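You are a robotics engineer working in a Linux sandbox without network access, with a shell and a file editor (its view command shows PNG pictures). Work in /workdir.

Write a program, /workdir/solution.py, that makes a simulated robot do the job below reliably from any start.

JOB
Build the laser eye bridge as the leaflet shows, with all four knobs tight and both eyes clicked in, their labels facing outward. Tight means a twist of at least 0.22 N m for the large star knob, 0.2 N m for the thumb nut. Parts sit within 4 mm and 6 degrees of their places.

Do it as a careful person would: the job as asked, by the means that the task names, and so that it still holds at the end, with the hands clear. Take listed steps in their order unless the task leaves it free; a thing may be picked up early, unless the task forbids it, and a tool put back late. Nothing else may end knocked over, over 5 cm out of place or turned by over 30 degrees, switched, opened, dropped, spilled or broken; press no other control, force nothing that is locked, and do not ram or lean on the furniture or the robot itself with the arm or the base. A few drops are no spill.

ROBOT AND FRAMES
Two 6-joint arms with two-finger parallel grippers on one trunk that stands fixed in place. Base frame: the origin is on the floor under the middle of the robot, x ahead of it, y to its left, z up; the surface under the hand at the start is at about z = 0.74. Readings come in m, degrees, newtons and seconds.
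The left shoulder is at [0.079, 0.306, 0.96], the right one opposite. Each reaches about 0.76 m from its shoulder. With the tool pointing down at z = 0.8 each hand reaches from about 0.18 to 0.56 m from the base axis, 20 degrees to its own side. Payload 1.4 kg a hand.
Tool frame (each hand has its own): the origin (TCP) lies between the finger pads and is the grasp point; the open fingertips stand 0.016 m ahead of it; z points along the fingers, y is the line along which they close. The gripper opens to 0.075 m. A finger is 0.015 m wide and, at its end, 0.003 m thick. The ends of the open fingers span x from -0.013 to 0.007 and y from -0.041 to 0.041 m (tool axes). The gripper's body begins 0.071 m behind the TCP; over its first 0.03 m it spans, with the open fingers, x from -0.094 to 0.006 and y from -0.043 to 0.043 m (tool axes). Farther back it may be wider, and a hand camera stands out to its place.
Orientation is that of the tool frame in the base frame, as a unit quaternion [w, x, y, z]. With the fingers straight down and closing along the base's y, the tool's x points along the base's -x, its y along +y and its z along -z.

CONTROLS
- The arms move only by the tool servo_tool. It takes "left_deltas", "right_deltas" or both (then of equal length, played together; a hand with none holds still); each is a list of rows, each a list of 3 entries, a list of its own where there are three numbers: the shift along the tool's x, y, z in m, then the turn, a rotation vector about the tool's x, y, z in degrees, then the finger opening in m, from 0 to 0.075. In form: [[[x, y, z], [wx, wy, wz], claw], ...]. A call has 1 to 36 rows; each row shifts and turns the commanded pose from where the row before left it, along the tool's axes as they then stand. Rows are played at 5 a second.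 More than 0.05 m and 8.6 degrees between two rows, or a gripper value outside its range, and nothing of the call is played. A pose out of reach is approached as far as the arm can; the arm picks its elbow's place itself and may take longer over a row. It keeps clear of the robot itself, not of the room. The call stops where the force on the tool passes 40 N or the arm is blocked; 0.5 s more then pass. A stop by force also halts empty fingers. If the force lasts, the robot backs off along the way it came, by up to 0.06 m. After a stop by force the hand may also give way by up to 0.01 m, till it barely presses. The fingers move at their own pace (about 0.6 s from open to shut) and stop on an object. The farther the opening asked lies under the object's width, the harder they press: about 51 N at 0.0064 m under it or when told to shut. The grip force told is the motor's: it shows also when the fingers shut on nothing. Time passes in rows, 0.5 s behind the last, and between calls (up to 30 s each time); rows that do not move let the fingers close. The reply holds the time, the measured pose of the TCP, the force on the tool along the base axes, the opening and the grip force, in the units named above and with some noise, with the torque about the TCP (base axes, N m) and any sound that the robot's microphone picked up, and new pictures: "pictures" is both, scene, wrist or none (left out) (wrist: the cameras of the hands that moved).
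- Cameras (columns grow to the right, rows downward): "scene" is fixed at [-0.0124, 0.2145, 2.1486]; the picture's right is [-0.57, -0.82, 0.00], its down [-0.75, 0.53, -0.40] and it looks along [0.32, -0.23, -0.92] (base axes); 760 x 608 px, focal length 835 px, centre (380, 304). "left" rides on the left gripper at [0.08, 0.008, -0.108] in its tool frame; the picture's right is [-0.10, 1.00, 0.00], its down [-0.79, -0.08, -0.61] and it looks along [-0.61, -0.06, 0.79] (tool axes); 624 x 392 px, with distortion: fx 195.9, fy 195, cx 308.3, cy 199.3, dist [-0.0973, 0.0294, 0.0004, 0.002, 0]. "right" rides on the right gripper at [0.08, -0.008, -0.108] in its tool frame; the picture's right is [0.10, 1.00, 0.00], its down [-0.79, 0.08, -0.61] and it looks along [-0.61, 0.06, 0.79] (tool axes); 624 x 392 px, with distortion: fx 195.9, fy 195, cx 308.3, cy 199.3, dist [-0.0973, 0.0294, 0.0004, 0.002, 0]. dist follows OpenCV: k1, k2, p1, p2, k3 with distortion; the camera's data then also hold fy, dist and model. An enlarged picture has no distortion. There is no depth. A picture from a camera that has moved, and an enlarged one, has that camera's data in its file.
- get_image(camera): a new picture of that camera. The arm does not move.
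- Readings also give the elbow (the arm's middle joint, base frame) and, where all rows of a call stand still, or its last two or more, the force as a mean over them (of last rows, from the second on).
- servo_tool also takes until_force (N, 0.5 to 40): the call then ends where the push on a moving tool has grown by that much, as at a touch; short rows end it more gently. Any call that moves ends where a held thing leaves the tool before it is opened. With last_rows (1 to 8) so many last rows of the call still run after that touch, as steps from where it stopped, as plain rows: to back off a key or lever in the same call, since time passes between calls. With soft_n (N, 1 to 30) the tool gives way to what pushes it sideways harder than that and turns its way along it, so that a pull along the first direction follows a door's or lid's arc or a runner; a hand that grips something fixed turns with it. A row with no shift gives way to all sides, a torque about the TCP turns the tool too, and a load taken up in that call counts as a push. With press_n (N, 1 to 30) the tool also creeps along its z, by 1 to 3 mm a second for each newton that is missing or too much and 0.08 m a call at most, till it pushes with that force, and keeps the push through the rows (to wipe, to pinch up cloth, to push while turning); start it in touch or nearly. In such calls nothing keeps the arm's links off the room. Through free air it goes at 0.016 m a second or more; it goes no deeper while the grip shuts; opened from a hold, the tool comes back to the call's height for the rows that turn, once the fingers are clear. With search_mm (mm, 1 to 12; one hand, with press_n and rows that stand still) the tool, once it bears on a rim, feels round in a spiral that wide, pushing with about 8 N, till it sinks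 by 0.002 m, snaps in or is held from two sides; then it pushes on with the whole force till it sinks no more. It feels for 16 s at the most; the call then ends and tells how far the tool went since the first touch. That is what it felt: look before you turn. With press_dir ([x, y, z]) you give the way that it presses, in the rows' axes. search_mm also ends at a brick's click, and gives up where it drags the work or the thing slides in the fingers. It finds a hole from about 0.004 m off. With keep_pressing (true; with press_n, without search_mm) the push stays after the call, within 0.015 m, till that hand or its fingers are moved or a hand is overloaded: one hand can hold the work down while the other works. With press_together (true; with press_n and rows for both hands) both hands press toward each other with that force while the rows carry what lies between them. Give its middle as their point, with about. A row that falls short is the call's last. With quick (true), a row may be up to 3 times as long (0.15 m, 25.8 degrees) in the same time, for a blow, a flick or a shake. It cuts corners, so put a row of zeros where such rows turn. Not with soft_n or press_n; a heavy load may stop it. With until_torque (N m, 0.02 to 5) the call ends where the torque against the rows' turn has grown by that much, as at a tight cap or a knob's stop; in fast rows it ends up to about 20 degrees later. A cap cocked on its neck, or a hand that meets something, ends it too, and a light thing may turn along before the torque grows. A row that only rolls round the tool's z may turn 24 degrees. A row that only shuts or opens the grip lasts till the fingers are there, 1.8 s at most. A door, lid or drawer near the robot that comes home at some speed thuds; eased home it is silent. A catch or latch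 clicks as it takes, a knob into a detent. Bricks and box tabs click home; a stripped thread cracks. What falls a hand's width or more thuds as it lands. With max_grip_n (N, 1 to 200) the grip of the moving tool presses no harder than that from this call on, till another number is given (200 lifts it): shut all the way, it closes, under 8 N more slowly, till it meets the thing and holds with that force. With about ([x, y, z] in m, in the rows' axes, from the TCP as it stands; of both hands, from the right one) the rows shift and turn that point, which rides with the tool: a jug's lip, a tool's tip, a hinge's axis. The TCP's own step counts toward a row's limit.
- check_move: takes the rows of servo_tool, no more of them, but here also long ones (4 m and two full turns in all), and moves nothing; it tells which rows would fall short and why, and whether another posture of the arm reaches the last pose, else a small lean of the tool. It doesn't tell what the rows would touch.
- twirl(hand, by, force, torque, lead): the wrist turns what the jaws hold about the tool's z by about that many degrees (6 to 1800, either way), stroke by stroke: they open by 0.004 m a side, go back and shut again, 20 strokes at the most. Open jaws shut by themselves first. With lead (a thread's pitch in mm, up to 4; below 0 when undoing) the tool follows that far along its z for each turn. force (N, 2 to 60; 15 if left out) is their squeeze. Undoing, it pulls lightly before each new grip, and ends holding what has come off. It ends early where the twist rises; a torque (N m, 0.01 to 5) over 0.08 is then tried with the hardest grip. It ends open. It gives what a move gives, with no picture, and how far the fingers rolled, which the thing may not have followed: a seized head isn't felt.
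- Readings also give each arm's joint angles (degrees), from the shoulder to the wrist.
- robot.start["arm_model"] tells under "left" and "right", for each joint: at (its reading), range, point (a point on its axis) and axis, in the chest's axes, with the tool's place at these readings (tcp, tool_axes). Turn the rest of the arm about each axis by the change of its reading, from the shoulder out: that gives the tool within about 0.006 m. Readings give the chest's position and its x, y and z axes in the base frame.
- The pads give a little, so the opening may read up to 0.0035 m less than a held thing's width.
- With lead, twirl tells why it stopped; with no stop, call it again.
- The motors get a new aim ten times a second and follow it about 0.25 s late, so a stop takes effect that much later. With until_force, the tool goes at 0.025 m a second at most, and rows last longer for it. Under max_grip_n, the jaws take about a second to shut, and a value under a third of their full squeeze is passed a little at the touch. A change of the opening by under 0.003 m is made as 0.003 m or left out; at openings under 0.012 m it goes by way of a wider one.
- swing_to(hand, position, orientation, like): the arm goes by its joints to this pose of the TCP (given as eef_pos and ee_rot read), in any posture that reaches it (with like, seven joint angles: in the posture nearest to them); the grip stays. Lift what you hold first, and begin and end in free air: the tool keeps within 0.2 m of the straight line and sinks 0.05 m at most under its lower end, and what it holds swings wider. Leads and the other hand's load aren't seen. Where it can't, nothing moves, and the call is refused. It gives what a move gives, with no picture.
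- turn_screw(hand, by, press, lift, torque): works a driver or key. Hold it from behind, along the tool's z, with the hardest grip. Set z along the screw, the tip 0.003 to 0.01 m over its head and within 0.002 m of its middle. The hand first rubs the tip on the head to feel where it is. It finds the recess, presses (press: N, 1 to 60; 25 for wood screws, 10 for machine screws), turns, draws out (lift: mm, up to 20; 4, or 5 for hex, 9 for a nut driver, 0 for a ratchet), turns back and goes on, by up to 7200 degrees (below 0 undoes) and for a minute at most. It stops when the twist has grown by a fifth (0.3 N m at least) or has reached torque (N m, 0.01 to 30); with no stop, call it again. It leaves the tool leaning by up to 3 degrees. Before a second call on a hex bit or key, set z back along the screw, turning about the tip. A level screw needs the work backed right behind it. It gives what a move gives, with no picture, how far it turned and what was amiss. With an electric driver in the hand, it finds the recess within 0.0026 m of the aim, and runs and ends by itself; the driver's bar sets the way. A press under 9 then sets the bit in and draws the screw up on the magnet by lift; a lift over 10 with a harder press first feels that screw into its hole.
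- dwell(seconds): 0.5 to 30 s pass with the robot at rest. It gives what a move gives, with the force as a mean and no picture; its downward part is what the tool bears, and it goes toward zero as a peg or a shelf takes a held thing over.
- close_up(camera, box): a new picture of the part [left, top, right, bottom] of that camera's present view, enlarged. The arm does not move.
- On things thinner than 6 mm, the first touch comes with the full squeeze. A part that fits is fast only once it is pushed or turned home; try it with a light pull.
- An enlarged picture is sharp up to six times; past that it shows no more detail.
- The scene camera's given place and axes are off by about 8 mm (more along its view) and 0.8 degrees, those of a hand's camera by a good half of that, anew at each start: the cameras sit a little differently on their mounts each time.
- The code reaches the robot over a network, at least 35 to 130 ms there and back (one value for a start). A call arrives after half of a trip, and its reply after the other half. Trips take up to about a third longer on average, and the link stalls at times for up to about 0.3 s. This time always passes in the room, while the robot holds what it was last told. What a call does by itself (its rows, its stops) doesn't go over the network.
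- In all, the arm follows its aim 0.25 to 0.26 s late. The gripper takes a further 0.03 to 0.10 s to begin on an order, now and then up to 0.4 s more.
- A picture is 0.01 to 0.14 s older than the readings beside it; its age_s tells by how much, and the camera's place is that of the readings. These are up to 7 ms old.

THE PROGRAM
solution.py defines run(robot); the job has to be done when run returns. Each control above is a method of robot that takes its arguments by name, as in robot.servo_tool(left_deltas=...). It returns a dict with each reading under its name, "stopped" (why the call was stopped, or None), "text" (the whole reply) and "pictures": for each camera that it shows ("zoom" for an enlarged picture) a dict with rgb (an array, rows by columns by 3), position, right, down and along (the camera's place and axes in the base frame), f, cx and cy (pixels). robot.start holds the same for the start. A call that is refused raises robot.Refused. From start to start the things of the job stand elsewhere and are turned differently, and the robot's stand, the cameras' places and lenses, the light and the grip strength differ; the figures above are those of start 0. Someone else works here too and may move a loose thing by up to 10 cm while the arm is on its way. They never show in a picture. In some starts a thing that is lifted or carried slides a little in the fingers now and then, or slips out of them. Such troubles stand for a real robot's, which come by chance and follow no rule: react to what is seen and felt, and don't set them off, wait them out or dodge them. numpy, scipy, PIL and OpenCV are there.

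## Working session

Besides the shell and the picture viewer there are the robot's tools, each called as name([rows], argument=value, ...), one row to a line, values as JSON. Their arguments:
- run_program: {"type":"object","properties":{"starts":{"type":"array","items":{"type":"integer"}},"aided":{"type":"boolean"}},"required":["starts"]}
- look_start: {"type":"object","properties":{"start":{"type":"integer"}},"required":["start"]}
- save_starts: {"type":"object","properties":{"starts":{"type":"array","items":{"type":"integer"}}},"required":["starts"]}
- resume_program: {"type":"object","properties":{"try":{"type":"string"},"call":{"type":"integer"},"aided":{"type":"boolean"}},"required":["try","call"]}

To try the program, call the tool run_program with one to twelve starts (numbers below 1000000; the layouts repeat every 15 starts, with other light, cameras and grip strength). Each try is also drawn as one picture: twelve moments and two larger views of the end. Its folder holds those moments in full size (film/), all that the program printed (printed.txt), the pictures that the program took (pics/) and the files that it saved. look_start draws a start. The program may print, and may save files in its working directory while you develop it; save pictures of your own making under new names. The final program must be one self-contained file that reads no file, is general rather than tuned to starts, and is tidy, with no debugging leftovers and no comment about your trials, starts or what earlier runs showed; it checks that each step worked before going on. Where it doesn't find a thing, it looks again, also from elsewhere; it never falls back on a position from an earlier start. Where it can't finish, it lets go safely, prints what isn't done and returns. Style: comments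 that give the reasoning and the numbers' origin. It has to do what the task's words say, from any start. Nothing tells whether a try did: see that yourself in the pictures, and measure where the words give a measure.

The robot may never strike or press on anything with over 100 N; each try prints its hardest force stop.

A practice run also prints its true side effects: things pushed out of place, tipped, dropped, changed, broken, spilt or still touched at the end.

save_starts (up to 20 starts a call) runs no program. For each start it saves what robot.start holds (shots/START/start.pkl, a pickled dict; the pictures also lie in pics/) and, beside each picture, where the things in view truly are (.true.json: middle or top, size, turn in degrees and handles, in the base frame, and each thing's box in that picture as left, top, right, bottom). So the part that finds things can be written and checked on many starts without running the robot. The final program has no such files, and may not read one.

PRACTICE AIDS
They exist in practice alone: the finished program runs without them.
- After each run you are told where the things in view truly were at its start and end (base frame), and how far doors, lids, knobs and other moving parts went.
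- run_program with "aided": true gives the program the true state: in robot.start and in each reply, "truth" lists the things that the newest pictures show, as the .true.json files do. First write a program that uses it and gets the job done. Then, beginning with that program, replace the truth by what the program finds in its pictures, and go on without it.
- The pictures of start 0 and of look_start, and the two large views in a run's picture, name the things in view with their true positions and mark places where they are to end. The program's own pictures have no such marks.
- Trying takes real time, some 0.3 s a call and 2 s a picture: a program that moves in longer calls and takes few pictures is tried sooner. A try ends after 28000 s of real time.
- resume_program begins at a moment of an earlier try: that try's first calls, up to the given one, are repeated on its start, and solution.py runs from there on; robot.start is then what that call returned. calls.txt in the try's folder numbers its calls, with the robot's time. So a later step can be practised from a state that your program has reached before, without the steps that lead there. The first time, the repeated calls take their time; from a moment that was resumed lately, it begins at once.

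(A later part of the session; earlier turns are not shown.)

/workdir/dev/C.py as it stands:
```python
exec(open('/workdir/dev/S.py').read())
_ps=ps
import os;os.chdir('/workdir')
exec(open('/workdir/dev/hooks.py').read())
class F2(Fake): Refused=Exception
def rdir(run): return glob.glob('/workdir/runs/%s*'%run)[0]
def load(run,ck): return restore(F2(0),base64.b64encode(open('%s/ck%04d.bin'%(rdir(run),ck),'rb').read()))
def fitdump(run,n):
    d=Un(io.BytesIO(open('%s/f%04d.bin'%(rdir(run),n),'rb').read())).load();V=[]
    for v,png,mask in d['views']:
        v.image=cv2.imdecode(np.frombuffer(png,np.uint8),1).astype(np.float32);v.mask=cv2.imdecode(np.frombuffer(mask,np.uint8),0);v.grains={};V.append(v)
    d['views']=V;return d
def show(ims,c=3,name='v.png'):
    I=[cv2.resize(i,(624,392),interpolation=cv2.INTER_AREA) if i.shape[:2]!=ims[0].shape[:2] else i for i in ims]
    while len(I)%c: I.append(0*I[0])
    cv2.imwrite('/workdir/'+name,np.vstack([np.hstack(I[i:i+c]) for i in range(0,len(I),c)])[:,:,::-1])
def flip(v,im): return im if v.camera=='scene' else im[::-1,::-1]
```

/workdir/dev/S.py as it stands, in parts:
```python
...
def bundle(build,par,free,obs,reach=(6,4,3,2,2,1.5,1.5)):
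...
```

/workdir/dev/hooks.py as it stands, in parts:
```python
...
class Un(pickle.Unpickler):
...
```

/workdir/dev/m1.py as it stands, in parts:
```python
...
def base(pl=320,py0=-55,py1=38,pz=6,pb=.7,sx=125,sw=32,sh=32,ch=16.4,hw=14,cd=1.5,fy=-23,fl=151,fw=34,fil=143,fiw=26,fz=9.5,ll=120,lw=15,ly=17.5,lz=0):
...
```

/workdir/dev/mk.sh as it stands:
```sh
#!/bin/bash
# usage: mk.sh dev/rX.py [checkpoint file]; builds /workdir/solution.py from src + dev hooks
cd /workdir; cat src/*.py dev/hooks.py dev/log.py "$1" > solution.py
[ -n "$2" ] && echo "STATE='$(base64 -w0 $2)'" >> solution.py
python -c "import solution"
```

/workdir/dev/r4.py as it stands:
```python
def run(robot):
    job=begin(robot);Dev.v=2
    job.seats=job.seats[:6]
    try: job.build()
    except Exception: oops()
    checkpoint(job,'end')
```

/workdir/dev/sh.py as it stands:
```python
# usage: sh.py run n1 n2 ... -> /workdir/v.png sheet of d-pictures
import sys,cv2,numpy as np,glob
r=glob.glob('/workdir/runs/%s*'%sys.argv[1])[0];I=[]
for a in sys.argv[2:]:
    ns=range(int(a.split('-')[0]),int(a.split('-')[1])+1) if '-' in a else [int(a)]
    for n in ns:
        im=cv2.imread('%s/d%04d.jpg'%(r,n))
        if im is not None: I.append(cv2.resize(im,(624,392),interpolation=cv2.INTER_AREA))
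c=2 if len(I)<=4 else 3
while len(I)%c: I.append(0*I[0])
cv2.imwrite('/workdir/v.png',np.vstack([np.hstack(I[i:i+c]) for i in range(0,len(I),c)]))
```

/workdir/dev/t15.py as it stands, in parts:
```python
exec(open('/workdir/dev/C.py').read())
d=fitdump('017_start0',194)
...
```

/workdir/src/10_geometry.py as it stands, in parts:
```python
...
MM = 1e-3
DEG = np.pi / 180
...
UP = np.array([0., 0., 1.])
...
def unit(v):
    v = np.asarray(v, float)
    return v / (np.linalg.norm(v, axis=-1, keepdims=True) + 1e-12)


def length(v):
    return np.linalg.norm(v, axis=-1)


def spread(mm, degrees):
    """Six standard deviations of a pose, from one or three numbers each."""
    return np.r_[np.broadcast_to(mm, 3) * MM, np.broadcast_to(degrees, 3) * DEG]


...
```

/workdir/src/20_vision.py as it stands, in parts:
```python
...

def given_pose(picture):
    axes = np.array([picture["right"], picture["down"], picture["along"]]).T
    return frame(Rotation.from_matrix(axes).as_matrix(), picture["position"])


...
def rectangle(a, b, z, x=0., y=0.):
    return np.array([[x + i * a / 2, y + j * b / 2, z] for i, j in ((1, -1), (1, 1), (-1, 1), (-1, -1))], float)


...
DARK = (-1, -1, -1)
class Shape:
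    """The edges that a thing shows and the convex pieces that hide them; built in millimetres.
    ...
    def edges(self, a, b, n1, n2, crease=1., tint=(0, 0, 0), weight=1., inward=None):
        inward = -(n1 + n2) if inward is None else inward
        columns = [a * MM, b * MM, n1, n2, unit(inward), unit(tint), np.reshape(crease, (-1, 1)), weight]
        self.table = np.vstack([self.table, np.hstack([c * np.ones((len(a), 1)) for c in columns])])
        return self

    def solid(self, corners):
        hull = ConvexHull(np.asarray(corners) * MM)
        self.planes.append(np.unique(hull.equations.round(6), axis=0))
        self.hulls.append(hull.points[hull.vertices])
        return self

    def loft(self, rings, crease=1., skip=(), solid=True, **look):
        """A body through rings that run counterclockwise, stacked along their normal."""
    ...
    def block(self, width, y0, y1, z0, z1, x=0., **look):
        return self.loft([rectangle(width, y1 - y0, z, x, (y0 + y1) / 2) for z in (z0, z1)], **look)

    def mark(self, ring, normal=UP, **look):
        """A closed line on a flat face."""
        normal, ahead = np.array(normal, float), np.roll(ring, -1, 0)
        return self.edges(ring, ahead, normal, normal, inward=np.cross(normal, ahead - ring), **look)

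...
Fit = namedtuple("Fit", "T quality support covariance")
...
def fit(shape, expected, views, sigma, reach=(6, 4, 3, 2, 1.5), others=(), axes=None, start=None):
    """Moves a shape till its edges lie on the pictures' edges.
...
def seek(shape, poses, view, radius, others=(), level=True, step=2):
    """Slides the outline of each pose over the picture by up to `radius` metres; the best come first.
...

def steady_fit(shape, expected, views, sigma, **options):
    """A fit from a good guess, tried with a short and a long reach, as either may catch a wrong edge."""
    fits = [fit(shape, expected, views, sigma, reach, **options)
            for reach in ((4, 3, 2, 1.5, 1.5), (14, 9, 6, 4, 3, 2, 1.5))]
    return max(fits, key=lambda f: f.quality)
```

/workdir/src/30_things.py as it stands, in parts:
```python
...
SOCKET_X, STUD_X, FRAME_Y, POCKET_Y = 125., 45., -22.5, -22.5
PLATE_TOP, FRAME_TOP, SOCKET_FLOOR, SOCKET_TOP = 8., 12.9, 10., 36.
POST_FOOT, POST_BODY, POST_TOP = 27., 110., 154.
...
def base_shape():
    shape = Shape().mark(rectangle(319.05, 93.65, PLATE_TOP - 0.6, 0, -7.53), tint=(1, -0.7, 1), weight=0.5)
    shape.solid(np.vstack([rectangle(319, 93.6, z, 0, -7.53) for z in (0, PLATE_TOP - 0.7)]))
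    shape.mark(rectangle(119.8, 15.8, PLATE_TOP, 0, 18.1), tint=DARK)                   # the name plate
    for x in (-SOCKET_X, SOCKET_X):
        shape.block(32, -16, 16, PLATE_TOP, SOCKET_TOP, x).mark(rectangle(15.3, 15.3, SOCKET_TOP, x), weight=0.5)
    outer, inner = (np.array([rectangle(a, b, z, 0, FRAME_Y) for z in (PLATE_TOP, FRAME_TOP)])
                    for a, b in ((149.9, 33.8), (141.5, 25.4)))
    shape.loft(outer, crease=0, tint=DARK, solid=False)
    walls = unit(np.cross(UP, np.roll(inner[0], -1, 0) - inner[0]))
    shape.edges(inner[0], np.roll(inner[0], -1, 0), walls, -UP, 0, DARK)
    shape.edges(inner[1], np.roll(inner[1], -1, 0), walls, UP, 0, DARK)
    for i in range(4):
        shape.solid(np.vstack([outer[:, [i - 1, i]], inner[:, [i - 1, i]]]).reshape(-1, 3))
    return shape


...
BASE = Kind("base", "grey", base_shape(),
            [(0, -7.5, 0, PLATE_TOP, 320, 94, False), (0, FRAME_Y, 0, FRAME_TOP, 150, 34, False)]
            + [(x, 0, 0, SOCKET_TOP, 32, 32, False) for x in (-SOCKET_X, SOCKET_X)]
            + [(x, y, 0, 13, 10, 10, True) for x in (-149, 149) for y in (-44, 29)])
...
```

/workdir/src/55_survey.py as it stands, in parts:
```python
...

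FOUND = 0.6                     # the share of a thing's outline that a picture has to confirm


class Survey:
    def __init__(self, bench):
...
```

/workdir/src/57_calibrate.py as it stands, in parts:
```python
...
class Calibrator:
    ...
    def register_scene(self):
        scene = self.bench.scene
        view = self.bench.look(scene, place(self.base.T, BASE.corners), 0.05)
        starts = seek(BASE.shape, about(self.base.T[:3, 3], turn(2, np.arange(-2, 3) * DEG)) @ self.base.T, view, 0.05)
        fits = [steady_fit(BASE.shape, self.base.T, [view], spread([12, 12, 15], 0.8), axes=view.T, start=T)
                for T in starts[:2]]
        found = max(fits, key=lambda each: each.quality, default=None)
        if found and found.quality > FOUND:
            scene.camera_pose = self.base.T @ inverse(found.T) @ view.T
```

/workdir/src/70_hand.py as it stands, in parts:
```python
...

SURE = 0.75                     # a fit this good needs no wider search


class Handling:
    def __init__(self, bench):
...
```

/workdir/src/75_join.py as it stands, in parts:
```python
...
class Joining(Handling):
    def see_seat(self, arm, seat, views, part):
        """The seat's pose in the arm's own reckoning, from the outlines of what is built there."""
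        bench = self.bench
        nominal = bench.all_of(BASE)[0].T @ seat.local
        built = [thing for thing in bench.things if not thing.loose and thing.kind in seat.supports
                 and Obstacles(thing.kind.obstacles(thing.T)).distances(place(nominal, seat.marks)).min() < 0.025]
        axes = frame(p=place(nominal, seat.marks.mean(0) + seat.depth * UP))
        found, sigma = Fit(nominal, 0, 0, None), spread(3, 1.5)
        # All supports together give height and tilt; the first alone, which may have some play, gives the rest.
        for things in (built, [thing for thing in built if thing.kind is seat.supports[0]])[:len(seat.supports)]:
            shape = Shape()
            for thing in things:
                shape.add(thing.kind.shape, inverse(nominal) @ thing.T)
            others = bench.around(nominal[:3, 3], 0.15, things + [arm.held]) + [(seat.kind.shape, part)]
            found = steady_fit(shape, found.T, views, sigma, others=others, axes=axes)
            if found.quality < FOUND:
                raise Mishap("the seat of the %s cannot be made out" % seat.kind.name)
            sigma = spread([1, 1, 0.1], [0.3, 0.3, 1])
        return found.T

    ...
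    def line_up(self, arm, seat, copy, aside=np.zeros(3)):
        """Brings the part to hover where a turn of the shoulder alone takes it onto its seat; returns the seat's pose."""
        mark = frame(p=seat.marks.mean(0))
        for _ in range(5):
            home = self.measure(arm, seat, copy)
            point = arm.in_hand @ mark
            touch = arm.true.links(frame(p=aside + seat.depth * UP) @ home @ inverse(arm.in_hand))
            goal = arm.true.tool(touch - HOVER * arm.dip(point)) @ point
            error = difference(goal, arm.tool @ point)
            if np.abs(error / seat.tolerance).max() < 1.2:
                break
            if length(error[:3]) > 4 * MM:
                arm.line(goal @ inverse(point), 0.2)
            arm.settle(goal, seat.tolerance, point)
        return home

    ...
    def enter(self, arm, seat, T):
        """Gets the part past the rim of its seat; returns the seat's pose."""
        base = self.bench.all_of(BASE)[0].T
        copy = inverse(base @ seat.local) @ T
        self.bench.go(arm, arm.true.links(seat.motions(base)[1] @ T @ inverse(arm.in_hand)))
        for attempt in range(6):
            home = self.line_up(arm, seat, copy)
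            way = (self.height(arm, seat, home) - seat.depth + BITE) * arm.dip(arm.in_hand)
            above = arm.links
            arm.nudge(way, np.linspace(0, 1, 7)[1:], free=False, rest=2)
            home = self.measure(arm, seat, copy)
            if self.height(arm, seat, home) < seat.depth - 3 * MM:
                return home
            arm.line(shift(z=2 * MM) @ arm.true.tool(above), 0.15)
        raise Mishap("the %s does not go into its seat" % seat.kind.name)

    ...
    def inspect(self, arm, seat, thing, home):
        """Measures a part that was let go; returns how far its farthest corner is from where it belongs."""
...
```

View /workdir/v.png

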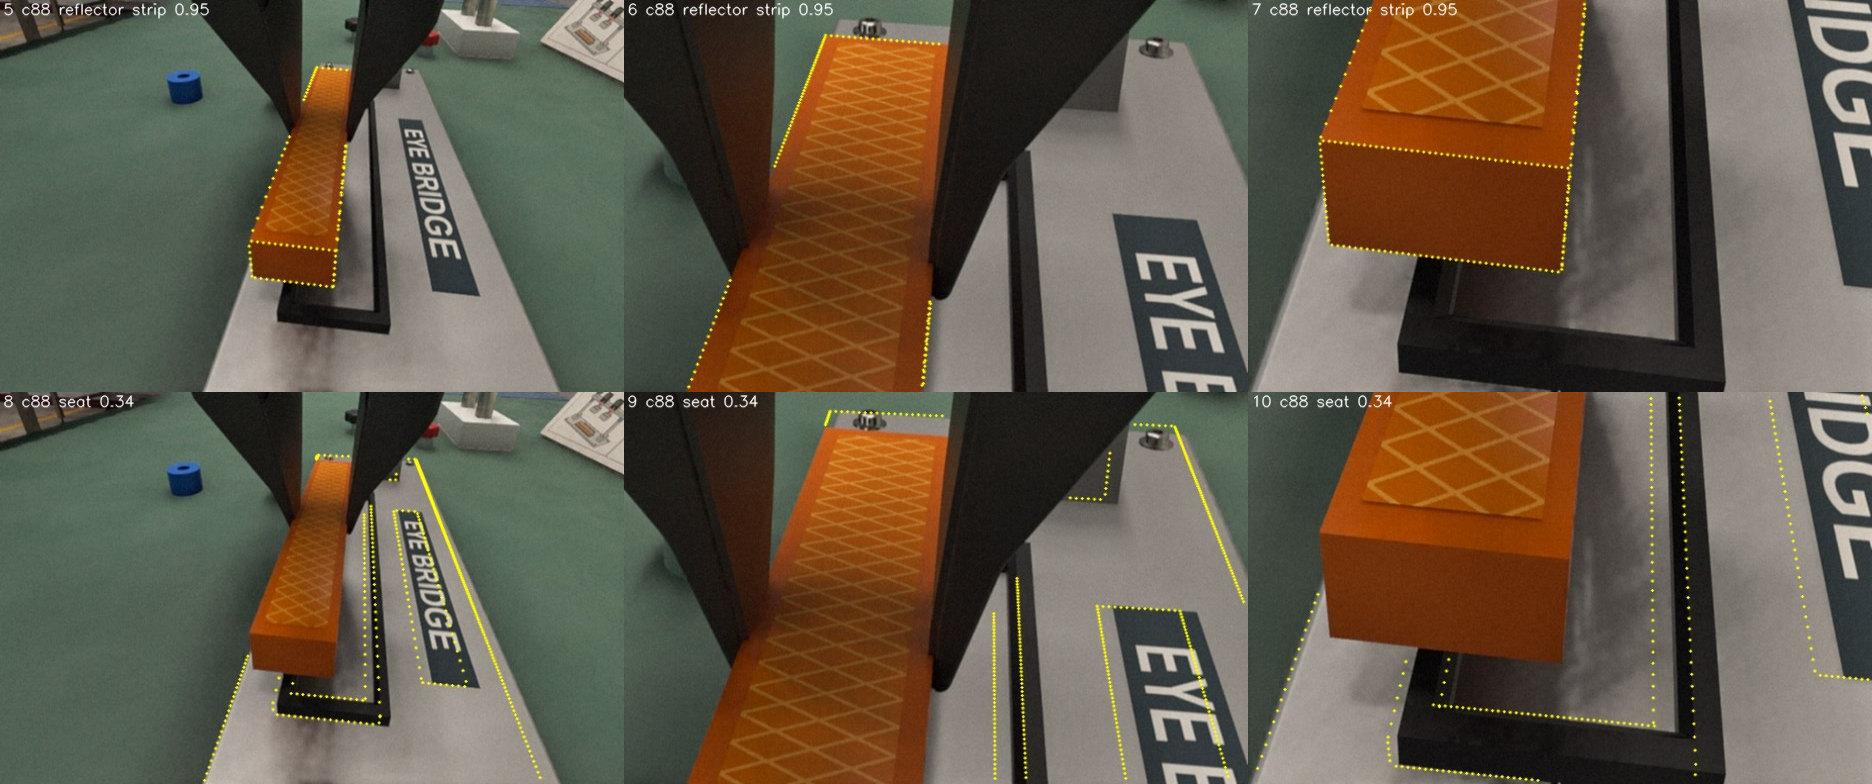

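```bash
cd /workdir; python - <<'E'
import re
p='src/20_vision.py';s=open(p).read()
i=s.index('def steady_fit')
s=s[:i]+'''def steady_fit(shape, expected, views, sigma, radius=0.008, others=(), axes=None):
    """A fit from a good guess. As it may catch a wrong edge, other beginnings are tried till one is perfect."""
    def beginnings():
        yield None, SHORT_REACH
        for view in views:
            for T in seek(shape, [expected], view, radius, others, level=False):
                yield T, SHORT_REACH
        yield None, LONG_REACH

    best = None
    for start, reach in beginnings():
        found = fit(shape, expected, views, sigma, reach, others, axes, start)
        if best is None or found.support * found.quality > best.support * best.quality:
            best = found
        if best.quality > PERFECT:
            break
    return best
'''
s=s.replace('''def given_pose(picture):''','''# A fit's quality is the share of a thing's outline that the pictures confirm.
FOUND, SURE, PERFECT = 0.6, 0.85, 0.95
SHORT_REACH, LONG_REACH = (5, 4, 3, 2, 1.5, 1.5), (14, 9, 6, 4, 3, 2, 1.5)      # pixels, round by round


def given_pose(picture):''',1)
open(p,'w').write(s)
p='src/55_survey.py';s=open(p).read()
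s=s.replace('''FOUND = 0.6                     # the share of a thing's outline that a picture has to confirm


''','');open(p,'w').write(s)
p='src/70_hand.py';s=open(p).read()
s=s.replace('''SURE = 0.75                     # a fit this good needs no wider search


''','');open(p,'w').write(s)
p='src/57_calibrate.py';s=open(p).read()
s=s.replace('''fits = [steady_fit(BASE.shape, self.base.T, [view], spread([12, 12, 15], 0.8), axes=view.T, start=T)
                for T in starts[:2]]''','''fits = [fit(BASE.shape, self.base.T, [view], spread([12, 12, 15], 0.8), reach, axes=view.T, start=T)
                for T in starts[:2] for reach in (SHORT_REACH, LONG_REACH)]''');open(p,'w').write(s)
p='src/75_join.py';s=open(p).read()
s=s.replace("found, sigma = Fit(nominal, 0, 0, None), spread(3, 1.5)","found, sigma = Fit(nominal, 0, 0, None), spread(2, [0.05, 0.05, 0.5])")
s=s.replace("sigma = spread([1, 1, 0.1], [0.3, 0.3, 1])","sigma = spread([1, 1, 0.1], [0.05, 0.05, 0.5])")
s=s.replace("if length(error[:3]) > 4 * MM:","if length(error[:3]) > 4 * MM or length(error[3:]) > 2 * DEG:")
s=s.replace("< seat.depth - 3 * MM:","< seat.depth - min(3 * MM, seat.depth / 3):")
open(p,'w').write(s)
E
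cat > dev/t16.py <<'E'
exec(open('/workdir/dev/C.py').read())
# refine the base model on all calibration views of run 018
obs=[]
for st in (2,3,5,10,16,19,21,22):
    for f in sorted(glob.glob('runs/018_start%d/f*.bin'%st))[::3]:
        d=Un(io.BytesIO(open(f,'rb').read())).load()
        if d['seen'] is None: continue
        d=fitdump('018_start%d'%st if st!=2 else '018_start2/../018_start2',int(f[-8:-4]));v=d['views'][0]
        obs.append([[v],v.T@d['seen'],(),spread(30,5)])
print(len(obs))
def build(PT=8,pw=319.05,pd=93.65,py=-7.53,pz=7.4,nw=119.8,nd=15.8,ny=18.1,sx=125,sw=32,ST=36,mw=15.3,FT=12.9,ow=149.9,od=33.8,iw=141.5,idd=25.4,tw=141.5,td=25.4,fy=-22.5):
    shape = Shape().mark(rectangle(pw,pd,pz,0,py), tint=(1, -0.7, 1), weight=0.5)
    shape.solid(np.vstack([rectangle(319, 93.6, z, 0, -7.53) for z in (0, PT - 0.9)]))
    shape.mark(rectangle(nw,nd,PT,0,ny), tint=DARK)
    for x in (-sx,sx):
        shape.block(sw,-sw/2,sw/2,PT,ST,x).mark(rectangle(mw,mw,ST,x), weight=0.5)
    outer=np.array([rectangle(ow,od,z,0,fy) for z in (PT,FT)]);inner=np.array([rectangle(iw,idd,PT,0,fy),rectangle(tw,td,FT,0,fy)])
    shape.loft(outer, crease=0, tint=DARK, solid=False)
    walls = unit(np.cross(UP, np.roll(inner[0], -1, 0) - inner[0]))
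    shape.edges(inner[0], np.roll(inner[0], -1, 0), walls, -UP, 0, DARK)
    shape.edges(inner[1], np.roll(inner[1], -1, 0), walls, UP, 0, DARK)
    for i in range(4):
        shape.solid(np.vstack([outer[:, [i - 1, i]], inner[:, [i - 1, i]]]).reshape(-1, 3))
    return shape
import inspect
par={k:v.default for k,v in inspect.signature(build).parameters.items()}
bundle(build,par,[k for k in par if k not in('PT','sx','fy')],obs,(3,2,2,1.5))
E
time python dev/t16.py; dev/mk.sh dev/r4.py
```

```text
48
med 0.104 pw=319.00(0.02) pd=93.96(0.02) py=-7.65(0.01) pz=7.26(0.01) nw=119.64(0.03) nd=15.71(0.01) ny=18.06(0.01) sw=32.06(0.01) ST=35.86(0.01) mw=15.14(0.02) FT=12.74(0.01) ow=149.80(0.02) od=33.73(0.01) iw=141.41(0.04) idd=25.29(0.02) tw=142.18(0.04) td=27.20(0.02)
real	0m5.069s
user	0m4.785s
sys	0m0.284s
```

```bash
cd /workdir; python - <<'E'
p='src/30_things.py';s=open(p).read()
s=s.replace("rectangle(319.05, 93.65, PLATE_TOP - 0.6, 0, -7.53)","rectangle(319, 93.95, PLATE_TOP - 0.7, 0, -7.65)")
s=s.replace("for z in (0, PLATE_TOP - 0.7)]))","for z in (0, PLATE_TOP - 0.9)]))")
s=s.replace("rectangle(119.8, 15.8, PLATE_TOP, 0, 18.1)","rectangle(119.7, 15.7, PLATE_TOP, 0, 18.05)")
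s=s.replace("rectangle(15.3, 15.3, SOCKET_TOP, x)","rectangle(15.15, 15.15, SOCKET_TOP, x)")
s=s.replace('''    outer, inner = (np.array([rectangle(a, b, z, 0, FRAME_Y) for z in (PLATE_TOP, FRAME_TOP)])
                    for a, b in ((149.9, 33.8), (141.5, 25.4)))
''','''    outer = np.array([rectangle(149.8, 33.75, z, 0, FRAME_Y) for z in (PLATE_TOP, FRAME_TOP)])
    inner = np.array([rectangle(141.4, 25.3, PLATE_TOP, 0, FRAME_Y), rectangle(142.6, 27.2, FRAME_TOP, 0, FRAME_Y)])
''')
s=s.replace("walls, UP, 0, DARK)","walls, UP, 0, DARK, 0.4)")
s=s.replace("8., 12.9, 10., 36.","8., 12.8, 10., 35.9")
open(p,'w').write(s)
E
dev/mk.sh dev/r4.py
```

```text
(no output)
```

run_program(starts=[0,2])

```text
start 0: the program ran to its end; ended at 203 s after 128 calls; force stops 0; side effects: bridge post is still touched; picture: runs/019_start0/film.png
truly, at the start (base frame, m): cross bar middle [0.665, -0.28, 0.754], turned -100.0 degrees; bridge post middle [0.63, 0.22, 0.823], turned -90.0 degrees; height spacer middle [0.45, 0.337, 0.749], turned -55.0 degrees; sensor hanger middle [0.31, -0.345, 0.769], turned -74.0 degrees; bridge post middle [0.63, 0.16, 0.823], turned -90.0 degrees; height spacer middle [0.31, 0.256, 0.749], turned -21.0 degrees; sensor hanger middle [0.319, -0.466, 0.769], turned -38.0 degrees; reflector strip middle [0.45, -0.437, 0.748], turned -104.0 degrees; large star knob middle [0.672, 0.023, 0.753], turned 63.0 degrees; thumb nut middle [0.553, 0.244, 0.753], turned -95.0 degrees; laser eye middle [0.558, -0.557, 0.748], turned -10.0 degrees; large star knob middle [0.461, 0.251, 0.753], turned 108.0 degrees; thumb nut middle [0.309, 0.096, 0.753], turned -121.0 degrees; laser eye middle [0.414, -0.272, 0.748], turned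 -101.0 degrees
truly, at the end (base frame, m): cross bar middle [0.665, -0.28, 0.754], turned -100.0 degrees; bridge post middle [0.629, 0.22, 0.823], turned -91.0 degrees; height spacer middle [0.45, 0.337, 0.749], turned -55.0 degrees; sensor hanger middle [0.31, -0.345, 0.769], turned -74.0 degrees; bridge post middle [0.63, 0.16, 0.823], turned -90.0 degrees; height spacer middle [0.31, 0.256, 0.749], turned -21.0 degrees; sensor hanger middle [0.319, -0.466, 0.769], turned -38.0 degrees; reflector strip middle [0.482, -0.1, 0.756], turned -90.0 degrees; large star knob middle [0.672, 0.023, 0.753], turned 63.0 degrees; thumb nut middle [0.553, 0.244, 0.753], turned -95.0 degrees; laser eye middle [0.558, -0.557, 0.748], turned -10.0 degrees; large star knob middle [0.461, 0.251, 0.753], turned 108.0 degrees; thumb nut middle [0.309, 0.096, 0.753], turned -121.0 degrees; laser eye middle [0.414, -0.272, 0.748], turned -101.0 degrees; leaflet middle [0.827, -0.016, 0.873], turned -94.0 degrees
<run_path>.Mishap: there is no place for the post

start 2: the program ran to its end; ended at 214 s after 144 calls; force stops 0; side effects: none; picture: runs/019_start2/film.png
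truly, at the start (base frame, m): cross bar middle [0.675, -0.198, 0.754], turned 86.0 degrees; bridge post middle [0.63, 0.32, 0.823], turned -90.0 degrees; height spacer middle [0.357, 0.082, 0.749], turned -174.0 degrees; sensor hanger middle [0.536, -0.247, 0.769], turned -32.0 degrees; bridge post middle [0.63, 0.26, 0.823], turned -90.0 degrees; height spacer middle [0.604, 0.416, 0.749], turned 30.0 degrees; sensor hanger middle [0.564, -0.13, 0.769], turned 123.0 degrees; reflector strip middle [0.389, -0.473, 0.748], turned 136.0 degrees; large star knob middle [0.486, 0.276, 0.753], turned -149.0 degrees; thumb nut middle [0.432, 0.082, 0.753], turned 0.0 degrees; laser eye middle [0.237, -0.171, 0.748], turned 25.0 degrees; large star knob middle [0.535, 0.358, 0.753], turned -169.0 degrees; thumb nut middle [0.562, 0.231, 0.753], turned 74.0 degrees; laser eye middle [0.356, -0.147, 0.748], turned 157.0 degrees
truly, at the end (base frame, m): cross bar middle [0.675, -0.198, 0.754], turned 86.0 degrees; bridge post middle [0.505, -0.125, 0.827], turned -90.0 degrees; height spacer middle [0.357, 0.082, 0.749], turned -174.0 degrees; sensor hanger middle [0.536, -0.247, 0.769], turned -32.0 degrees; bridge post middle [0.63, 0.26, 0.823], turned -90.0 degrees; height spacer middle [0.604, 0.416, 0.749], turned 30.0 degrees; sensor hanger middle [0.564, -0.13, 0.769], turned 123.0 degrees; reflector strip middle [0.483, 0.0, 0.756], turned -90.0 degrees; large star knob middle [0.486, 0.276, 0.753], turned -149.0 degrees; thumb nut middle [0.432, 0.082, 0.753], turned 0.0 degrees; laser eye middle [0.237, -0.171, 0.748], turned 25.0 degrees; large star knob middle [0.535, 0.358, 0.753], turned -169.0 degrees; thumb nut middle [0.562, 0.231, 0.753], turned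 74.0 degrees; laser eye middle [0.356, -0.147, 0.748], turned 157.0 degrees; leaflet middle [0.839, 0.109, 0.873], turned -86.0 degrees
<run_path>.Mishap: there is no free way for the left hand
```

```bash
cd /workdir; for s in 0 2; do echo == $s; sed -n '/checkpoint/,$p' runs/019_start$s/log.txt | grep -v '^  ' | cut -c1-190; done
```

```text
== 0
[89 c68 146s] === checkpoint 68 reflector strip
[89 c68 148s] PICK reflector strip [ 449.45 -436.67  747.73] right cost 2.9 tilt 15 open 42 pinch [-0.  0. 16.]
[143 c69 149s]    grip 42.0 -> 42.1 0.0 moved [-0.64 -0.50 -0.04 | 0.01 0.01 -0.13]
[147 c70 150s]   go right [-29.  49.  82.  56. -11.  73.] err [ 0.    0.14 -0.48 -0.17 -0.3  -0.07] 57s
[147 c71 151s]     fit reflector strip q 1.00 n 186 [-0.13 0.07 2.60 | 0.47 -0.10 0.00] pic 1
[148 c72 152s]    line  err [-0.06 -0.46 -0.98 | 0.19 0.39 -0.17] F [-0.9, 0.9, 1.9] sag [ 0.05  0.01 -0.09  0.14  0.03  0.09]
[148 c73 152s]     fit reflector strip q 1.00 n 171 [0.27 -0.39 0.32 | -0.06 0.04 -0.05] pic 2
[150 c74 153s]    line  err [-0.09 0.52 -0.53 | 0.10 -0.08 0.03] F [-2.7, 2.1, 0.5] sag [ 0.06  0.02 -0.05  0.09 -0.01  0.08]
[150 c74 153s]    settle [-0.09 0.52 -0.53 | 0.10 -0.08 0.03] -> [-0.09 0.52 -0.53 | 0.10 -0.08 0.03] True 0
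[150 c75 153s]     fit reflector strip q 1.00 n 161 [-0.07 -0.10 -0.35 | 0.09 0.05 0.02] pic 3
[151 c76 154s]    grip 0.0 -> 22.9 50.5 moved [1.24 -1.46 -0.09 | -0.19 -0.03 -0.34]
[153 c77 156s]    line  err [0.48 -0.54 2.41 | -0.24 -0.46 0.23] F [1.3, -0.8, -2.1] sag [ 0.06 -0.12  0.01  0.03 -0.01 -0.11]
[153 c78 156s]     fit reflector strip q 1.00 n 101 [-0.76 -0.14 -0.38 | 0.49 0.15 0.16] pic 4
[153 c78 156s]   picked True moved [0.07 -0.42 2.58 | 0.50 -0.02 -0.03] in hand pinch [-0.53  0.01 16.96]
[153 c78 156s] === checkpoint 78 reflector strip held
[157 c79 160s]   go right [ 17.  48.  86.  44. -11. 106.] err [ 0.09 -0.04 -0.29  0.39 -0.37  0.  ] 4s
[157 c82 161s]     fit reflector strip q 1.00 n 337 [-0.06 -0.06 -0.56 | -0.83 0.33 -0.02] pic 5
[157 c82 161s]     fit seat q 0.80 n 474 [1.81 -1.82 -0.09 | -0.00 0.01 -0.31] pic 8
[157 c82 161s]   measure: part-home [-10.54 3.74 16.01 | -0.40 0.58 0.44] depth 4.8 seat-nominal [1.81 -1.82 -0.09 | -0.00 0.01 -0.31]
[159 c83 163s]    line  err [-0.70 0.10 -0.54 | 0.16 0.02 0.06] F [-4.5, -0.6, 0.7] sag [-0.1  -0.12  0.08 -0.22  0.19 -0.23]
[161 c85 164s]    settle [-0.70 0.17 -0.54 | 0.16 0.02 0.06] -> [-0.01 -0.14 -0.31 | 0.05 -0.02 -0.29] True 2
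[161 c88 166s]     fit reflector strip q 1.00 n 321 [0.06 0.10 -0.06 | 0.25 -0.05 -0.00] pic 11
[161 c88 166s]     fit seat q 0.84 n 506 [0.88 -0.13 -0.06 | -0.01 -0.00 -0.04] pic 14
[161 c88 166s]   measure: part-home [2.26 -1.01 9.00 | 0.44 -0.43 0.11] depth 4.8 seat-nominal [0.88 -0.13 -0.06 | -0.01 -0.00 -0.04]
[166 c93 170s]    settle [-0.52 1.53 -0.20 | -0.31 -0.05 -0.11] -> [0.18 0.07 0.46 | -0.85 -0.22 -0.01] True 5
[166 c96 171s]     fit reflector strip q 1.00 n 324 [-0.05 -0.09 0.29 | -0.10 0.17 0.02] pic 17
[166 c96 171s]     fit seat q 0.82 n 590 [0.68 -0.51 -0.24 | -0.01 0.01 0.08] pic 20
[166 c96 171s]   measure: part-home [1.03 0.74 8.54 | 0.94 0.02 -0.05] depth 4.8 seat-nominal [0.68 -0.51 -0.24 | -0.01 0.01 0.08]
[169 c100 174s]     fit reflector strip q 1.00 n 324 [-0.03 -0.15 0.80 | -0.11 -0.34 -0.09] pic 23
[169 c100 175s]     fit seat q 0.74 n 444 [0.89 0.19 -1.70 | -0.01 -0.01 -0.04] pic 26
[169 c100 175s]   measure: part-home [-0.94 -0.11 4.02 | 0.74 0.39 0.05] depth 4.8 seat-nominal [0.89 0.19 -1.70 | -0.01 -0.01 -0.04]
[171 c101 176s]    line  err [-0.67 -0.35 0.43 | 0.00 0.09 -0.03] F [0.2, 0.6, -1.5] sag [-0.1  -0.35  0.   -0.15 -0.09 -0.13]
[171 c104 178s]     fit reflector strip q 1.00 n 325 [0.02 0.10 -0.59 | -0.09 0.25 0.06] pic 29
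[171 c104 178s]     fit seat q 0.83 n 539 [0.96 -0.06 -0.49 | -0.01 0.00 0.12] pic 32
[171 c104 178s]   measure: part-home [1.15 0.49 10.38 | 0.82 -0.04 -0.08] depth 4.8 seat-nominal [0.96 -0.06 -0.49 | -0.01 0.00 0.12]
[174 c108 181s]     fit reflector strip q 1.00 n 320 [0.03 -0.13 0.70 | -0.01 -0.33 -0.07] pic 35
[174 c108 181s]     fit seat q 0.77 n 416 [0.45 -0.55 0.29 | -0.00 0.01 0.01] pic 38
[174 c108 181s]   measure: part-home [-0.37 0.10 1.96 | 0.61 0.45 -0.04] depth 4.8 seat-nominal [0.45 -0.55 0.29 | -0.00 0.01 0.01]
[176 c109 183s]    line False err [-0.29 -0.47 -3.58 | -0.12 -0.23 0.10] F [0.2, 0.4, 2.8] sag [-0.1  -0.35  0.   -0.15 -0.09 -0.13]
[178 c111 184s]    grip 26.4 -> 26.0 0.0 moved [0.07 -0.05 0.09 | -0.00 -0.01 -0.07]
[180 c113 185s]    grip 34.9 -> 35.1 0.1 moved [0.19 -0.17 0.27 | 0.00 -0.03 -0.02]
[180 c116 186s]     fit reflector strip q 1.00 n 478 [-0.04 0.71 1.41 | 0.02 0.16 -0.19] pic 41
[180 c116 186s]     fit reflector strip q 1.00 n 479 [-0.04 0.70 -3.37 | 0.02 0.19 -0.19] pic 44
[180 c116 187s]     fit seat q 0.78 n 588 [0.56 -0.29 1.78 | 0.03 0.01 0.04] pic 47
[180 c116 187s]   SEATED reflector strip 0.7 [-0.04 0.71 1.41 | 0.02 0.16 -0.19]
[182 c117 188s]    line  err [-0.15 0.02 1.41 | 0.16 -0.02 -0.11] F [-0.1, 0.9, -1.9] sag [-0.1  -0.42  0.04 -0.15 -0.25 -0.02]
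[182 c117 188s] === checkpoint 117 post
[182 c117 189s] PICK post [625.14 222.28 811.41] left cost 4.5 tilt 65 open 37 pinch [ 0.  0. 88.]
[188 c118 192s]   go right [-52.   5.  96.  69.  -1.  -7.] err [ 0.05 -0.69  0.01 -0.44 -0.03  0.46] 6s
[189 c119 192s]    grip 37.0 -> 36.9 0.0 moved [0.00 0.00 0.00 | 0.00 0.00 0.00]
[196 c120 196s]   go left [  3.  42.  93. -10.  47.  29.] err [-0.08 -0.04 -0.59  0.57 -0.11 -0.22] 14s
[196 c121 196s]     fit post q 0.91 n 141 [-1.54 -0.03 0.61 | 0.00 0.45 1.60] pic 50
[198 c122 197s]    line  err [-0.98 0.20 -1.48 | 0.05 0.20 -0.02] F [-1.5, 1.4, 3.1] sag [ 0.01  0.06  0.07 -0.24 -0.13 -0.05]
[198 c123 198s]     fit post q 0.94 n 139 [-0.02 0.75 -0.26 | 0.26 0.07 2.18] pic 51
[199 c124 199s]    line  err [-0.84 -0.70 -0.22 | -0.15 0.31 -0.16] F [-0.3, 0.8, 1.5] sag [-0.    0.06  0.04 -0.12 -0.07 -0.07]
[199 c124 199s]    settle [-0.84 -0.70 -0.22 | -0.15 0.31 -0.16] -> [-0.84 -0.70 -0.22 | -0.15 0.31 -0.16] True 0
[199 c125 200s]     fit post q 0.92 n 124 [-0.12 -0.09 -0.13 | -0.05 0.00 -3.30] pic 52
[201 c126 200s]    grip 0.0 -> 18.5 51.4 moved [-0.51 0.27 -0.34 | -0.07 0.20 0.07]
[203 c127 203s]    line  err [-3.25 2.31 -0.66 | 0.81 1.07 0.49] F [0.9, -0.5, -4.2] sag [-0.   -0.14  0.06  1.55 -0.47  0.21]
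[203 c128 203s]     fit post q 0.54 n 78 [-7.30 7.90 -3.83 | 4.25 3.49 -0.16] pic 53
[203 c128 203s]     fit post q 0.56 n 83 [-6.88 7.51 -6.78 | 3.31 2.57 0.52] pic 54
[203 c128 203s]     fit post q 0.63 n 87 [-15.23 16.18 -3.17 | 6.01 5.87 1.77] pic 55
[203 c128 203s]     fit post q 0.63 n 88 [-19.48 20.84 -1.85 | 8.81 7.88 -1.41] pic 56
[203 c128 203s]     fit post q 0.63 n 88 [-9.27 10.63 -2.28 | 3.59 2.70 1.16] pic 57
[203 c128 203s]     fit post q 0.62 n 87 [-12.89 14.46 -1.95 | 6.06 5.18 0.06] pic 58
[203 c128 203s]   picked True moved [-1.68 0.64 0.22 | 0.22 0.51 0.47] in hand pinch [ -1.68  -1.83 104.89]
[203 c128 203s] === checkpoint 128 post held
Traceback (most recent call last):
<run_path>.Mishap: there is no place for the post
[203 c128 204s] === checkpoint 128 end
== 2
[123 c72 119s] === checkpoint 72 reflector strip
[123 c72 119s] PICK reflector strip [ 384.24 -469.1   747.47] right cost 3.5 tilt 25 open 42 pinch [ 0.  0. 16.]
[129 c73 121s]   go left [52.  5. 97. 69.  1.  7.] err [-0.33  0.38 -0.55  0.37  0.21 -0.24] 6s
[130 c74 122s]    grip 42.0 -> 42.0 0.0 moved [-0.25 -0.24 -0.08 | -0.08 0.09 -0.04]
[133 c75 123s]   go right [-28.  19. 128.   5.   6.  14.] err [-0.04 -0.02  0.06  0.31  0.08 -0.04] 10s
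[133 c76 124s]     fit reflector strip q 0.03 n 13 [0.43 0.24 0.02 | -0.00 0.01 0.84] pic 1
[133 c76 124s]   picked False moved [0.00 0.00 0.00 | 0.00 0.00 0.00] in hand pinch 
[133 c76 124s] === checkpoint 76 reflector strip
[136 c77 125s]   go right [-52.   5.  97.  69.  -1.  -7.] err [ 0.04 -0.29  0.38 -0.22 -0.09 -0.21] 3s
[136 c79 127s] PICK reflector strip [ 334.93 -501.22  747.36] right cost 4.2 tilt 25 open 42 pinch [ 0. -0. 16.]
[140 c80 129s]   go right [-38.  15. 134.   2.   1.   3.] err [-0.02 -0.13  0.11  0.16 -0.13  0.02] 4s
[140 c81 129s]     fit reflector strip q 1.00 n 209 [0.44 -4.48 2.70 | -0.18 -0.02 0.00] pic 2
[142 c82 130s]    line  err [1.28 -0.38 0.54 | -0.02 -0.09 -0.15] F [0.1, 0.9, 1.8] sag [ 0.02  0.19 -0.24 -0.2  -0.13 -0.02]
[142 c83 131s]     fit reflector strip q 0.98 n 287 [0.25 -0.15 0.26 | 0.41 -0.40 0.05] pic 3
[144 c84 132s]    line  err [-0.34 -0.86 0.24 | -0.11 -0.14 0.00] F [1.0, 0.0, 2.0] sag [-0.03  0.17 -0.2  -0.27 -0.15 -0.07]
[144 c84 132s]    settle [-0.34 -0.86 0.24 | -0.11 -0.14 0.00] -> [-0.34 -0.86 0.24 | -0.11 -0.14 0.00] True 0
[144 c85 132s]     fit reflector strip q 0.98 n 292 [-0.20 -0.12 -0.30 | -0.17 0.15 -0.00] pic 4
[145 c86 133s]    grip 0.0 -> 22.8 57.9 moved [0.08 -0.21 -0.22 | 0.05 -0.23 -0.07]
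[147 c87 134s]    line  err [-1.07 1.13 -0.84 | 0.22 0.19 0.17] F [1.4, 0.4, -2.2] sag [-0.03  0.17 -0.17 -0.23 -0.32 -0.21]
[147 c88 135s]     fit reflector strip q 0.93 n 177 [0.27 -0.59 -0.81 | -0.75 0.49 0.03] pic 5
[147 c88 135s]   picked True moved [0.49 -4.75 2.66 | 0.06 -0.27 0.05] in hand pinch [ 0.84  0.15 16.7 ]
[147 c88 135s] === checkpoint 88 reflector strip held
[153 c89 139s]   go right [ 33.  51.  73.  36. -23. -54.] err [-0.17 -0.18  0.29 -0.15 -0.23  0.2 ] 6s
[153 c92 141s]     fit reflector strip q 0.88 n 493 [0.03 -0.18 0.11 | -0.04 0.24 -0.09] pic 6
[153 c92 141s]     fit seat q 0.83 n 1031 [1.83 -0.63 0.64 | 0.05 0.01 -0.17] pic 9
[153 c92 141s]   measure: part-home [-9.67 -0.34 14.92 | 0.17 0.34 -0.29] depth 4.8 seat-nominal [1.83 -0.63 0.64 | 0.05 0.01 -0.17]
[155 c93 143s]    line  err [-1.15 0.96 0.59 | 0.06 -0.02 -0.03] F [-5.6, -2.0, 0.7] sag [-0.05  0.16 -0.04 -0.24 -0.13 -0.12]
[156 c94 144s]    settle [-1.14 0.98 0.60 | 0.06 -0.02 -0.03] -> [-0.31 -0.59 1.21 | -0.44 -0.21 -0.16] True 1
[156 c97 145s]     fit reflector strip q 0.96 n 522 [0.10 -0.16 0.07 | -0.10 -0.20 -0.02] pic 12
[156 c97 145s]     fit seat q 0.67 n 812 [1.50 0.49 0.60 | 0.05 0.01 -0.11] pic 15
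[156 c97 145s]   measure: part-home [2.45 -0.09 8.35 | 0.68 -0.40 -0.07] depth 4.8 seat-nominal [1.50 0.49 0.60 | 0.05 0.01 -0.11]
[158 c98 147s]    settle [-1.15 1.04 0.44 | -0.43 0.01 0.08] -> [0.21 -0.19 0.63 | -0.81 -0.35 -0.06] True 1
[158 c101 148s]     fit reflector strip q 0.94 n 507 [-0.02 -0.27 0.31 | -0.05 0.83 0.09] pic 18
[158 c101 148s]     fit seat q 0.75 n 913 [1.68 0.36 0.66 | -0.01 0.01 -0.18] pic 21
[158 c101 148s]   measure: part-home [1.13 1.29 8.96 | 1.18 0.75 0.15] depth 4.8 seat-nominal [1.68 0.36 0.66 | -0.01 0.01 -0.18]
[161 c105 152s]     fit reflector strip q 0.99 n 378 [0.03 0.22 -0.30 | -0.19 -0.81 -0.09] pic 24
[161 c105 152s]     fit seat q 0.69 n 621 [1.59 0.46 -0.38 | 0.02 0.02 -0.12] pic 27
[161 c105 152s]   measure: part-home [-0.51 0.04 1.68 | 0.58 0.55 -0.07] depth 4.8 seat-nominal [1.59 0.46 -0.38 | 0.02 0.02 -0.12]
[163 c106 154s]    line False err [0.37 -0.21 -2.99 | -0.12 -0.24 -0.03] F [-1.1, -0.7, 2.0] sag [-0.05  0.16 -0.21 -0.05 -0.05  0.1 ]
[165 c108 155s]    grip 26.3 -> 26.7 0.1 moved [0.58 0.06 -0.24 | 0.06 -0.10 -0.02]
[168 c110 156s]    grip 34.8 -> 34.8 0.1 moved [1.95 1.08 2.72 | 0.17 -0.26 -0.03]
[168 c113 157s]     fit reflector strip q 0.97 n 566 [-0.55 0.33 0.89 | 0.18 0.15 -0.05] pic 30
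[168 c113 158s]     fit reflector strip q 0.97 n 566 [-0.55 0.32 -3.91 | 0.18 0.15 -0.05] pic 33
[168 c113 158s]     fit seat q 0.75 n 1078 [0.90 0.62 0.00 | 0.03 0.08 0.04] pic 36
[168 c113 158s]   SEATED reflector strip 0.9 [-0.55 0.33 0.89 | 0.18 0.15 -0.05]
[170 c114 159s]    line  err [0.13 0.99 3.93 | 0.35 -0.48 0.06] F [0.6, 0.2, -1.5] sag [-0.03 -0.19 -0.06 -0.17 -0.05  0.11]
[170 c114 159s] === checkpoint 114 post
[170 c114 161s] PICK post [626.4  323.92 814.92] left cost 2.3 tilt 55 open 37 pinch [ 0.  0. 88.]
[177 c115 164s]   go right [-52.   5.  97.  69.  -1.  -7.] err [ 0.27 -0.08 -0.45 -0.17  0.23  0.29] 7s
[178 c116 164s]    grip 37.0 -> 36.9 0.1 moved [0.00 0.00 -0.08 | -0.01 0.01 -0.00]
[183 c117 166s]   go left [11. 45. 79. 14. 39. 37.] err [ 0.02 -0.23 -0.52  0.12 -0.15  0.14] 13s
[183 c118 167s]     fit post q 0.82 n 118 [0.46 -1.02 -1.59 | 0.14 0.20 -0.68] pic 39
[185 c119 168s]    line  err [0.13 -1.02 -1.55 | 0.10 0.24 0.18] F [-0.5, 1.3, 1.6] sag [ 0.08  0.04  0.05  0.11 -0.1   0.01]
[185 c120 168s]     fit post q 0.83 n 120 [-0.77 0.58 -0.14 | 0.20 0.52 -1.58] pic 40
[187 c121 169s]    line  err [-0.98 -0.29 -1.07 | -0.03 -0.22 -0.10] F [0.9, 1.0, 1.4] sag [ 0.08 -0.07  0.46 -0.41 -0.06  0.02]
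[187 c121 169s]    settle [-0.98 -0.29 -1.07 | -0.03 -0.22 -0.10] -> [-0.98 -0.29 -1.07 | -0.03 -0.22 -0.10] True 0
[187 c122 170s]     fit post q 0.89 n 119 [-0.57 0.38 0.34 | 0.17 0.26 1.30] pic 41
[188 c123 171s]    grip 0.0 -> 18.3 58.1 moved [-0.47 -0.02 -1.17 | -0.00 0.01 0.03]
[191 c124 173s]    line  err [1.61 0.26 7.98 | 0.07 -0.54 0.03] F [-1.1, -0.5, -4.9] sag [ 0.08 -0.29  0.14 -0.04 -0.06  0.02]
[191 c125 173s]     fit post q 0.76 n 110 [0.51 -0.53 -0.54 | -0.22 -0.44 -0.05] pic 42
[191 c125 173s]     fit post q 0.84 n 120 [-0.34 0.25 0.23 | -0.26 -0.41 -6.39] pic 43
[191 c125 173s]     fit post q 0.66 n 92 [-19.47 12.05 -5.21 | 7.98 9.76 -8.78] pic 44
[191 c125 173s]     fit post q 0.84 n 118 [-15.18 10.28 -2.81 | 6.67 8.69 -6.09] pic 45
[191 c125 173s]     fit post q 0.68 n 96 [-23.50 14.58 -7.12 | 10.02 12.12 -9.20] pic 46
[191 c125 173s]     fit post q 0.66 n 92 [-27.88 17.27 -7.97 | 12.10 14.73 -9.13] pic 47
[191 c125 173s]   picked True moved [-0.04 -0.84 -0.89 | 0.55 0.94 7.81] in hand pinch [-1.02 -1.26 87.32]
[191 c125 173s] === checkpoint 125 post held
[196 c126 178s]   go left [-47.  45.  81.   1. -11.  -7.] err [-0.01 -0.32 -0.23  0.32  0.18  0.34] 5s
[196 c128 180s]     fit post q 0.81 n 182 [-0.13 0.12 -0.41 | 0.26 0.38 0.07] pic 48
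[196 c128 180s]     fit post q 0.81 n 181 [-0.11 0.10 -0.44 | 0.27 0.40 0.12] pic 50
[196 c128 180s]     fit post q 0.81 n 181 [-0.11 0.10 -0.44 | 0.27 0.40 0.12] pic 52
[196 c128 180s]     fit post q 0.80 n 180 [-5.30 3.44 1.47 | 2.47 3.67 0.13] pic 54
[196 c128 180s]     fit post q 0.81 n 181 [-19.95 14.76 11.60 | 9.06 13.43 0.17] pic 56
[196 c128 180s]     fit post q 0.57 n 51 [-7.60 1.48 -3.63 | 0.21 3.68 -1.12] pic 58
[196 c128 180s]     fit seat q 0.89 n 472 [1.17 0.12 1.88 | -0.05 0.02 0.16] pic 60
[196 c128 180s]   measure: part-home [-8.80 -0.60 37.31 | 0.16 -0.02 -0.37] depth 25.9 seat-nominal [1.17 0.12 1.88 | -0.05 0.02 0.16]
[199 c129 182s]    line  err [-0.38 -1.78 -2.87 | -0.08 0.03 0.14] F [-4.2, 2.6, -1.7] sag [ 0.03 -0.05  0.16 -0.23 -0.18 -0.18]
[200 c130 183s]    settle [-0.42 -1.90 -2.87 | -0.08 0.03 0.14] -> [-0.28 0.09 -1.41 | 0.64 -0.28 -0.52] True 1
[200 c132 184s]     fit post q 0.75 n 169 [-0.11 0.04 0.10 | 0.06 0.20 -0.35] pic 62
[200 c132 185s]     fit post q 0.74 n 166 [-0.04 -0.02 0.05 | -0.00 0.12 -0.10] pic 64
[200 c132 185s]     fit post q 0.49 n 42 [-2.95 -2.61 -1.75 | -1.14 2.74 -0.36] pic 66
[200 c132 185s]     fit post q 0.51 n 43 [-6.66 1.80 -4.64 | 0.76 5.80 -1.15] pic 68
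[200 c132 185s]     fit post q 0.52 n 45 [-7.69 0.37 -1.81 | 0.32 4.93 -0.68] pic 70
[200 c132 185s]     fit post q 0.74 n 166 [-0.04 -0.02 0.05 | -0.00 0.12 -0.10] pic 72
[200 c132 185s]     fit seat q 0.87 n 469 [0.68 0.02 1.62 | -0.06 0.04 0.12] pic 74
[200 c132 185s]   measure: part-home [1.31 -0.85 31.64 | -0.86 0.25 0.14] depth 25.9 seat-nominal [0.68 0.02 1.62 | -0.06 0.04 0.12]
[203 c135 188s]     fit post q 0.83 n 231 [0.07 -0.07 -0.25 | -0.11 -0.35 -0.09] pic 76
[203 c135 188s]     fit post q 0.83 n 227 [0.19 -0.18 -0.05 | -0.57 -0.91 -0.16] pic 78
[203 c135 189s]     fit post q 0.81 n 223 [-14.89 9.89 -3.56 | 5.97 8.98 -0.31] pic 80
[203 c135 189s]     fit post q 0.45 n 57 [1.17 -2.45 0.57 | -0.55 -4.28 -5.40] pic 82
[203 c135 189s]     fit post q 0.83 n 229 [-4.91 3.19 -0.11 | 1.60 2.39 -0.21] pic 84
[203 c135 189s]     fit post q 0.83 n 227 [0.19 -0.18 -0.05 | -0.57 -0.91 -0.16] pic 86
[203 c135 189s]     fit seat q 0.89 n 470 [0.99 0.20 1.47 | -0.04 0.03 0.09] pic 88
[203 c135 189s]   measure: part-home [-0.69 0.59 22.60 | -0.45 0.47 0.03] depth 25.9 seat-nominal [0.99 0.20 1.47 | -0.04 0.03 0.09]
[205 c136 190s]    grip 17.8 -> 18.3 57.9 moved [0.04 -0.19 -0.04 | -0.07 -0.01 0.02]
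[207 c137 193s]    line False err [-3.95 3.06 -13.19 | 1.06 1.47 -0.10] F [-2.2, 2.2, 1.6] sag [ 0.03 -0.01  0.16 -0.24 -0.02 -0.13]
[209 c139 195s]    grip 22.1 -> 22.5 0.0 moved [3.54 -3.24 5.15 | -1.20 -1.14 0.02]
[211 c141 196s]    grip 30.6 -> 30.6 0.0 moved [-0.15 -0.14 0.15 | -0.01 -0.00 -0.02]
[211 c143 197s]     fit post q 0.92 n 236 [-1.12 0.14 -0.54 | -0.06 0.29 -0.58] pic 90
[211 c143 197s]     fit post q 0.93 n 237 [-1.13 0.15 -6.98 | -0.10 0.23 -0.25] pic 92
[211 c143 197s]     fit post q 0.55 n 154 [-1.59 0.48 -6.67 | 0.46 1.08 -0.27] pic 94
[211 c143 197s]     fit post q 0.42 n 132 [-0.87 1.68 0.16 | 0.35 -0.65 2.03] pic 96
[211 c143 197s]     fit post q 0.42 n 135 [-1.24 1.88 -1.02 | 0.38 -0.58 1.83] pic 98
[211 c143 197s]     fit seat q 0.88 n 409 [0.28 0.13 0.91 | -0.06 0.06 0.08] pic 100
[211 c143 197s]   SEATED post 0.5 [-1.13 0.15 -0.50 | -0.10 0.23 -0.25]
[214 c144 198s]    line  err [0.59 0.18 3.14 | -0.04 -0.10 0.04] F [1.2, -1.6, -2.0] sag [ 0.03 -0.08  0.08 -0.1  -0.02 -0.13]
[214 c144 198s] === checkpoint 144 post
[214 c144 199s] PICK post [626.24 263.92 814.99] left cost 1.2 tilt 40 open 37 pinch [-0. -0. 88.]
Traceback (most recent call last):
<run_path>.Mishap: there is no free way for the left hand
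[214 c144 199s] === checkpoint 144 end
```

```bash
cd /workdir; python dev/sh.py 019_start0 52 53 56; cp v.png v1.png; python dev/sh.py 019_start2 48 49 56 57 60 61; python -c "
import cv2,numpy as np
a=cv2.imread('v1.png');b=cv2.imread('v.png');a=np.hstack([a[:392],a[392:,:624]]);cv2.imwrite('v.png',np.vstack([a,b]))"
```

```text
(no output)
```

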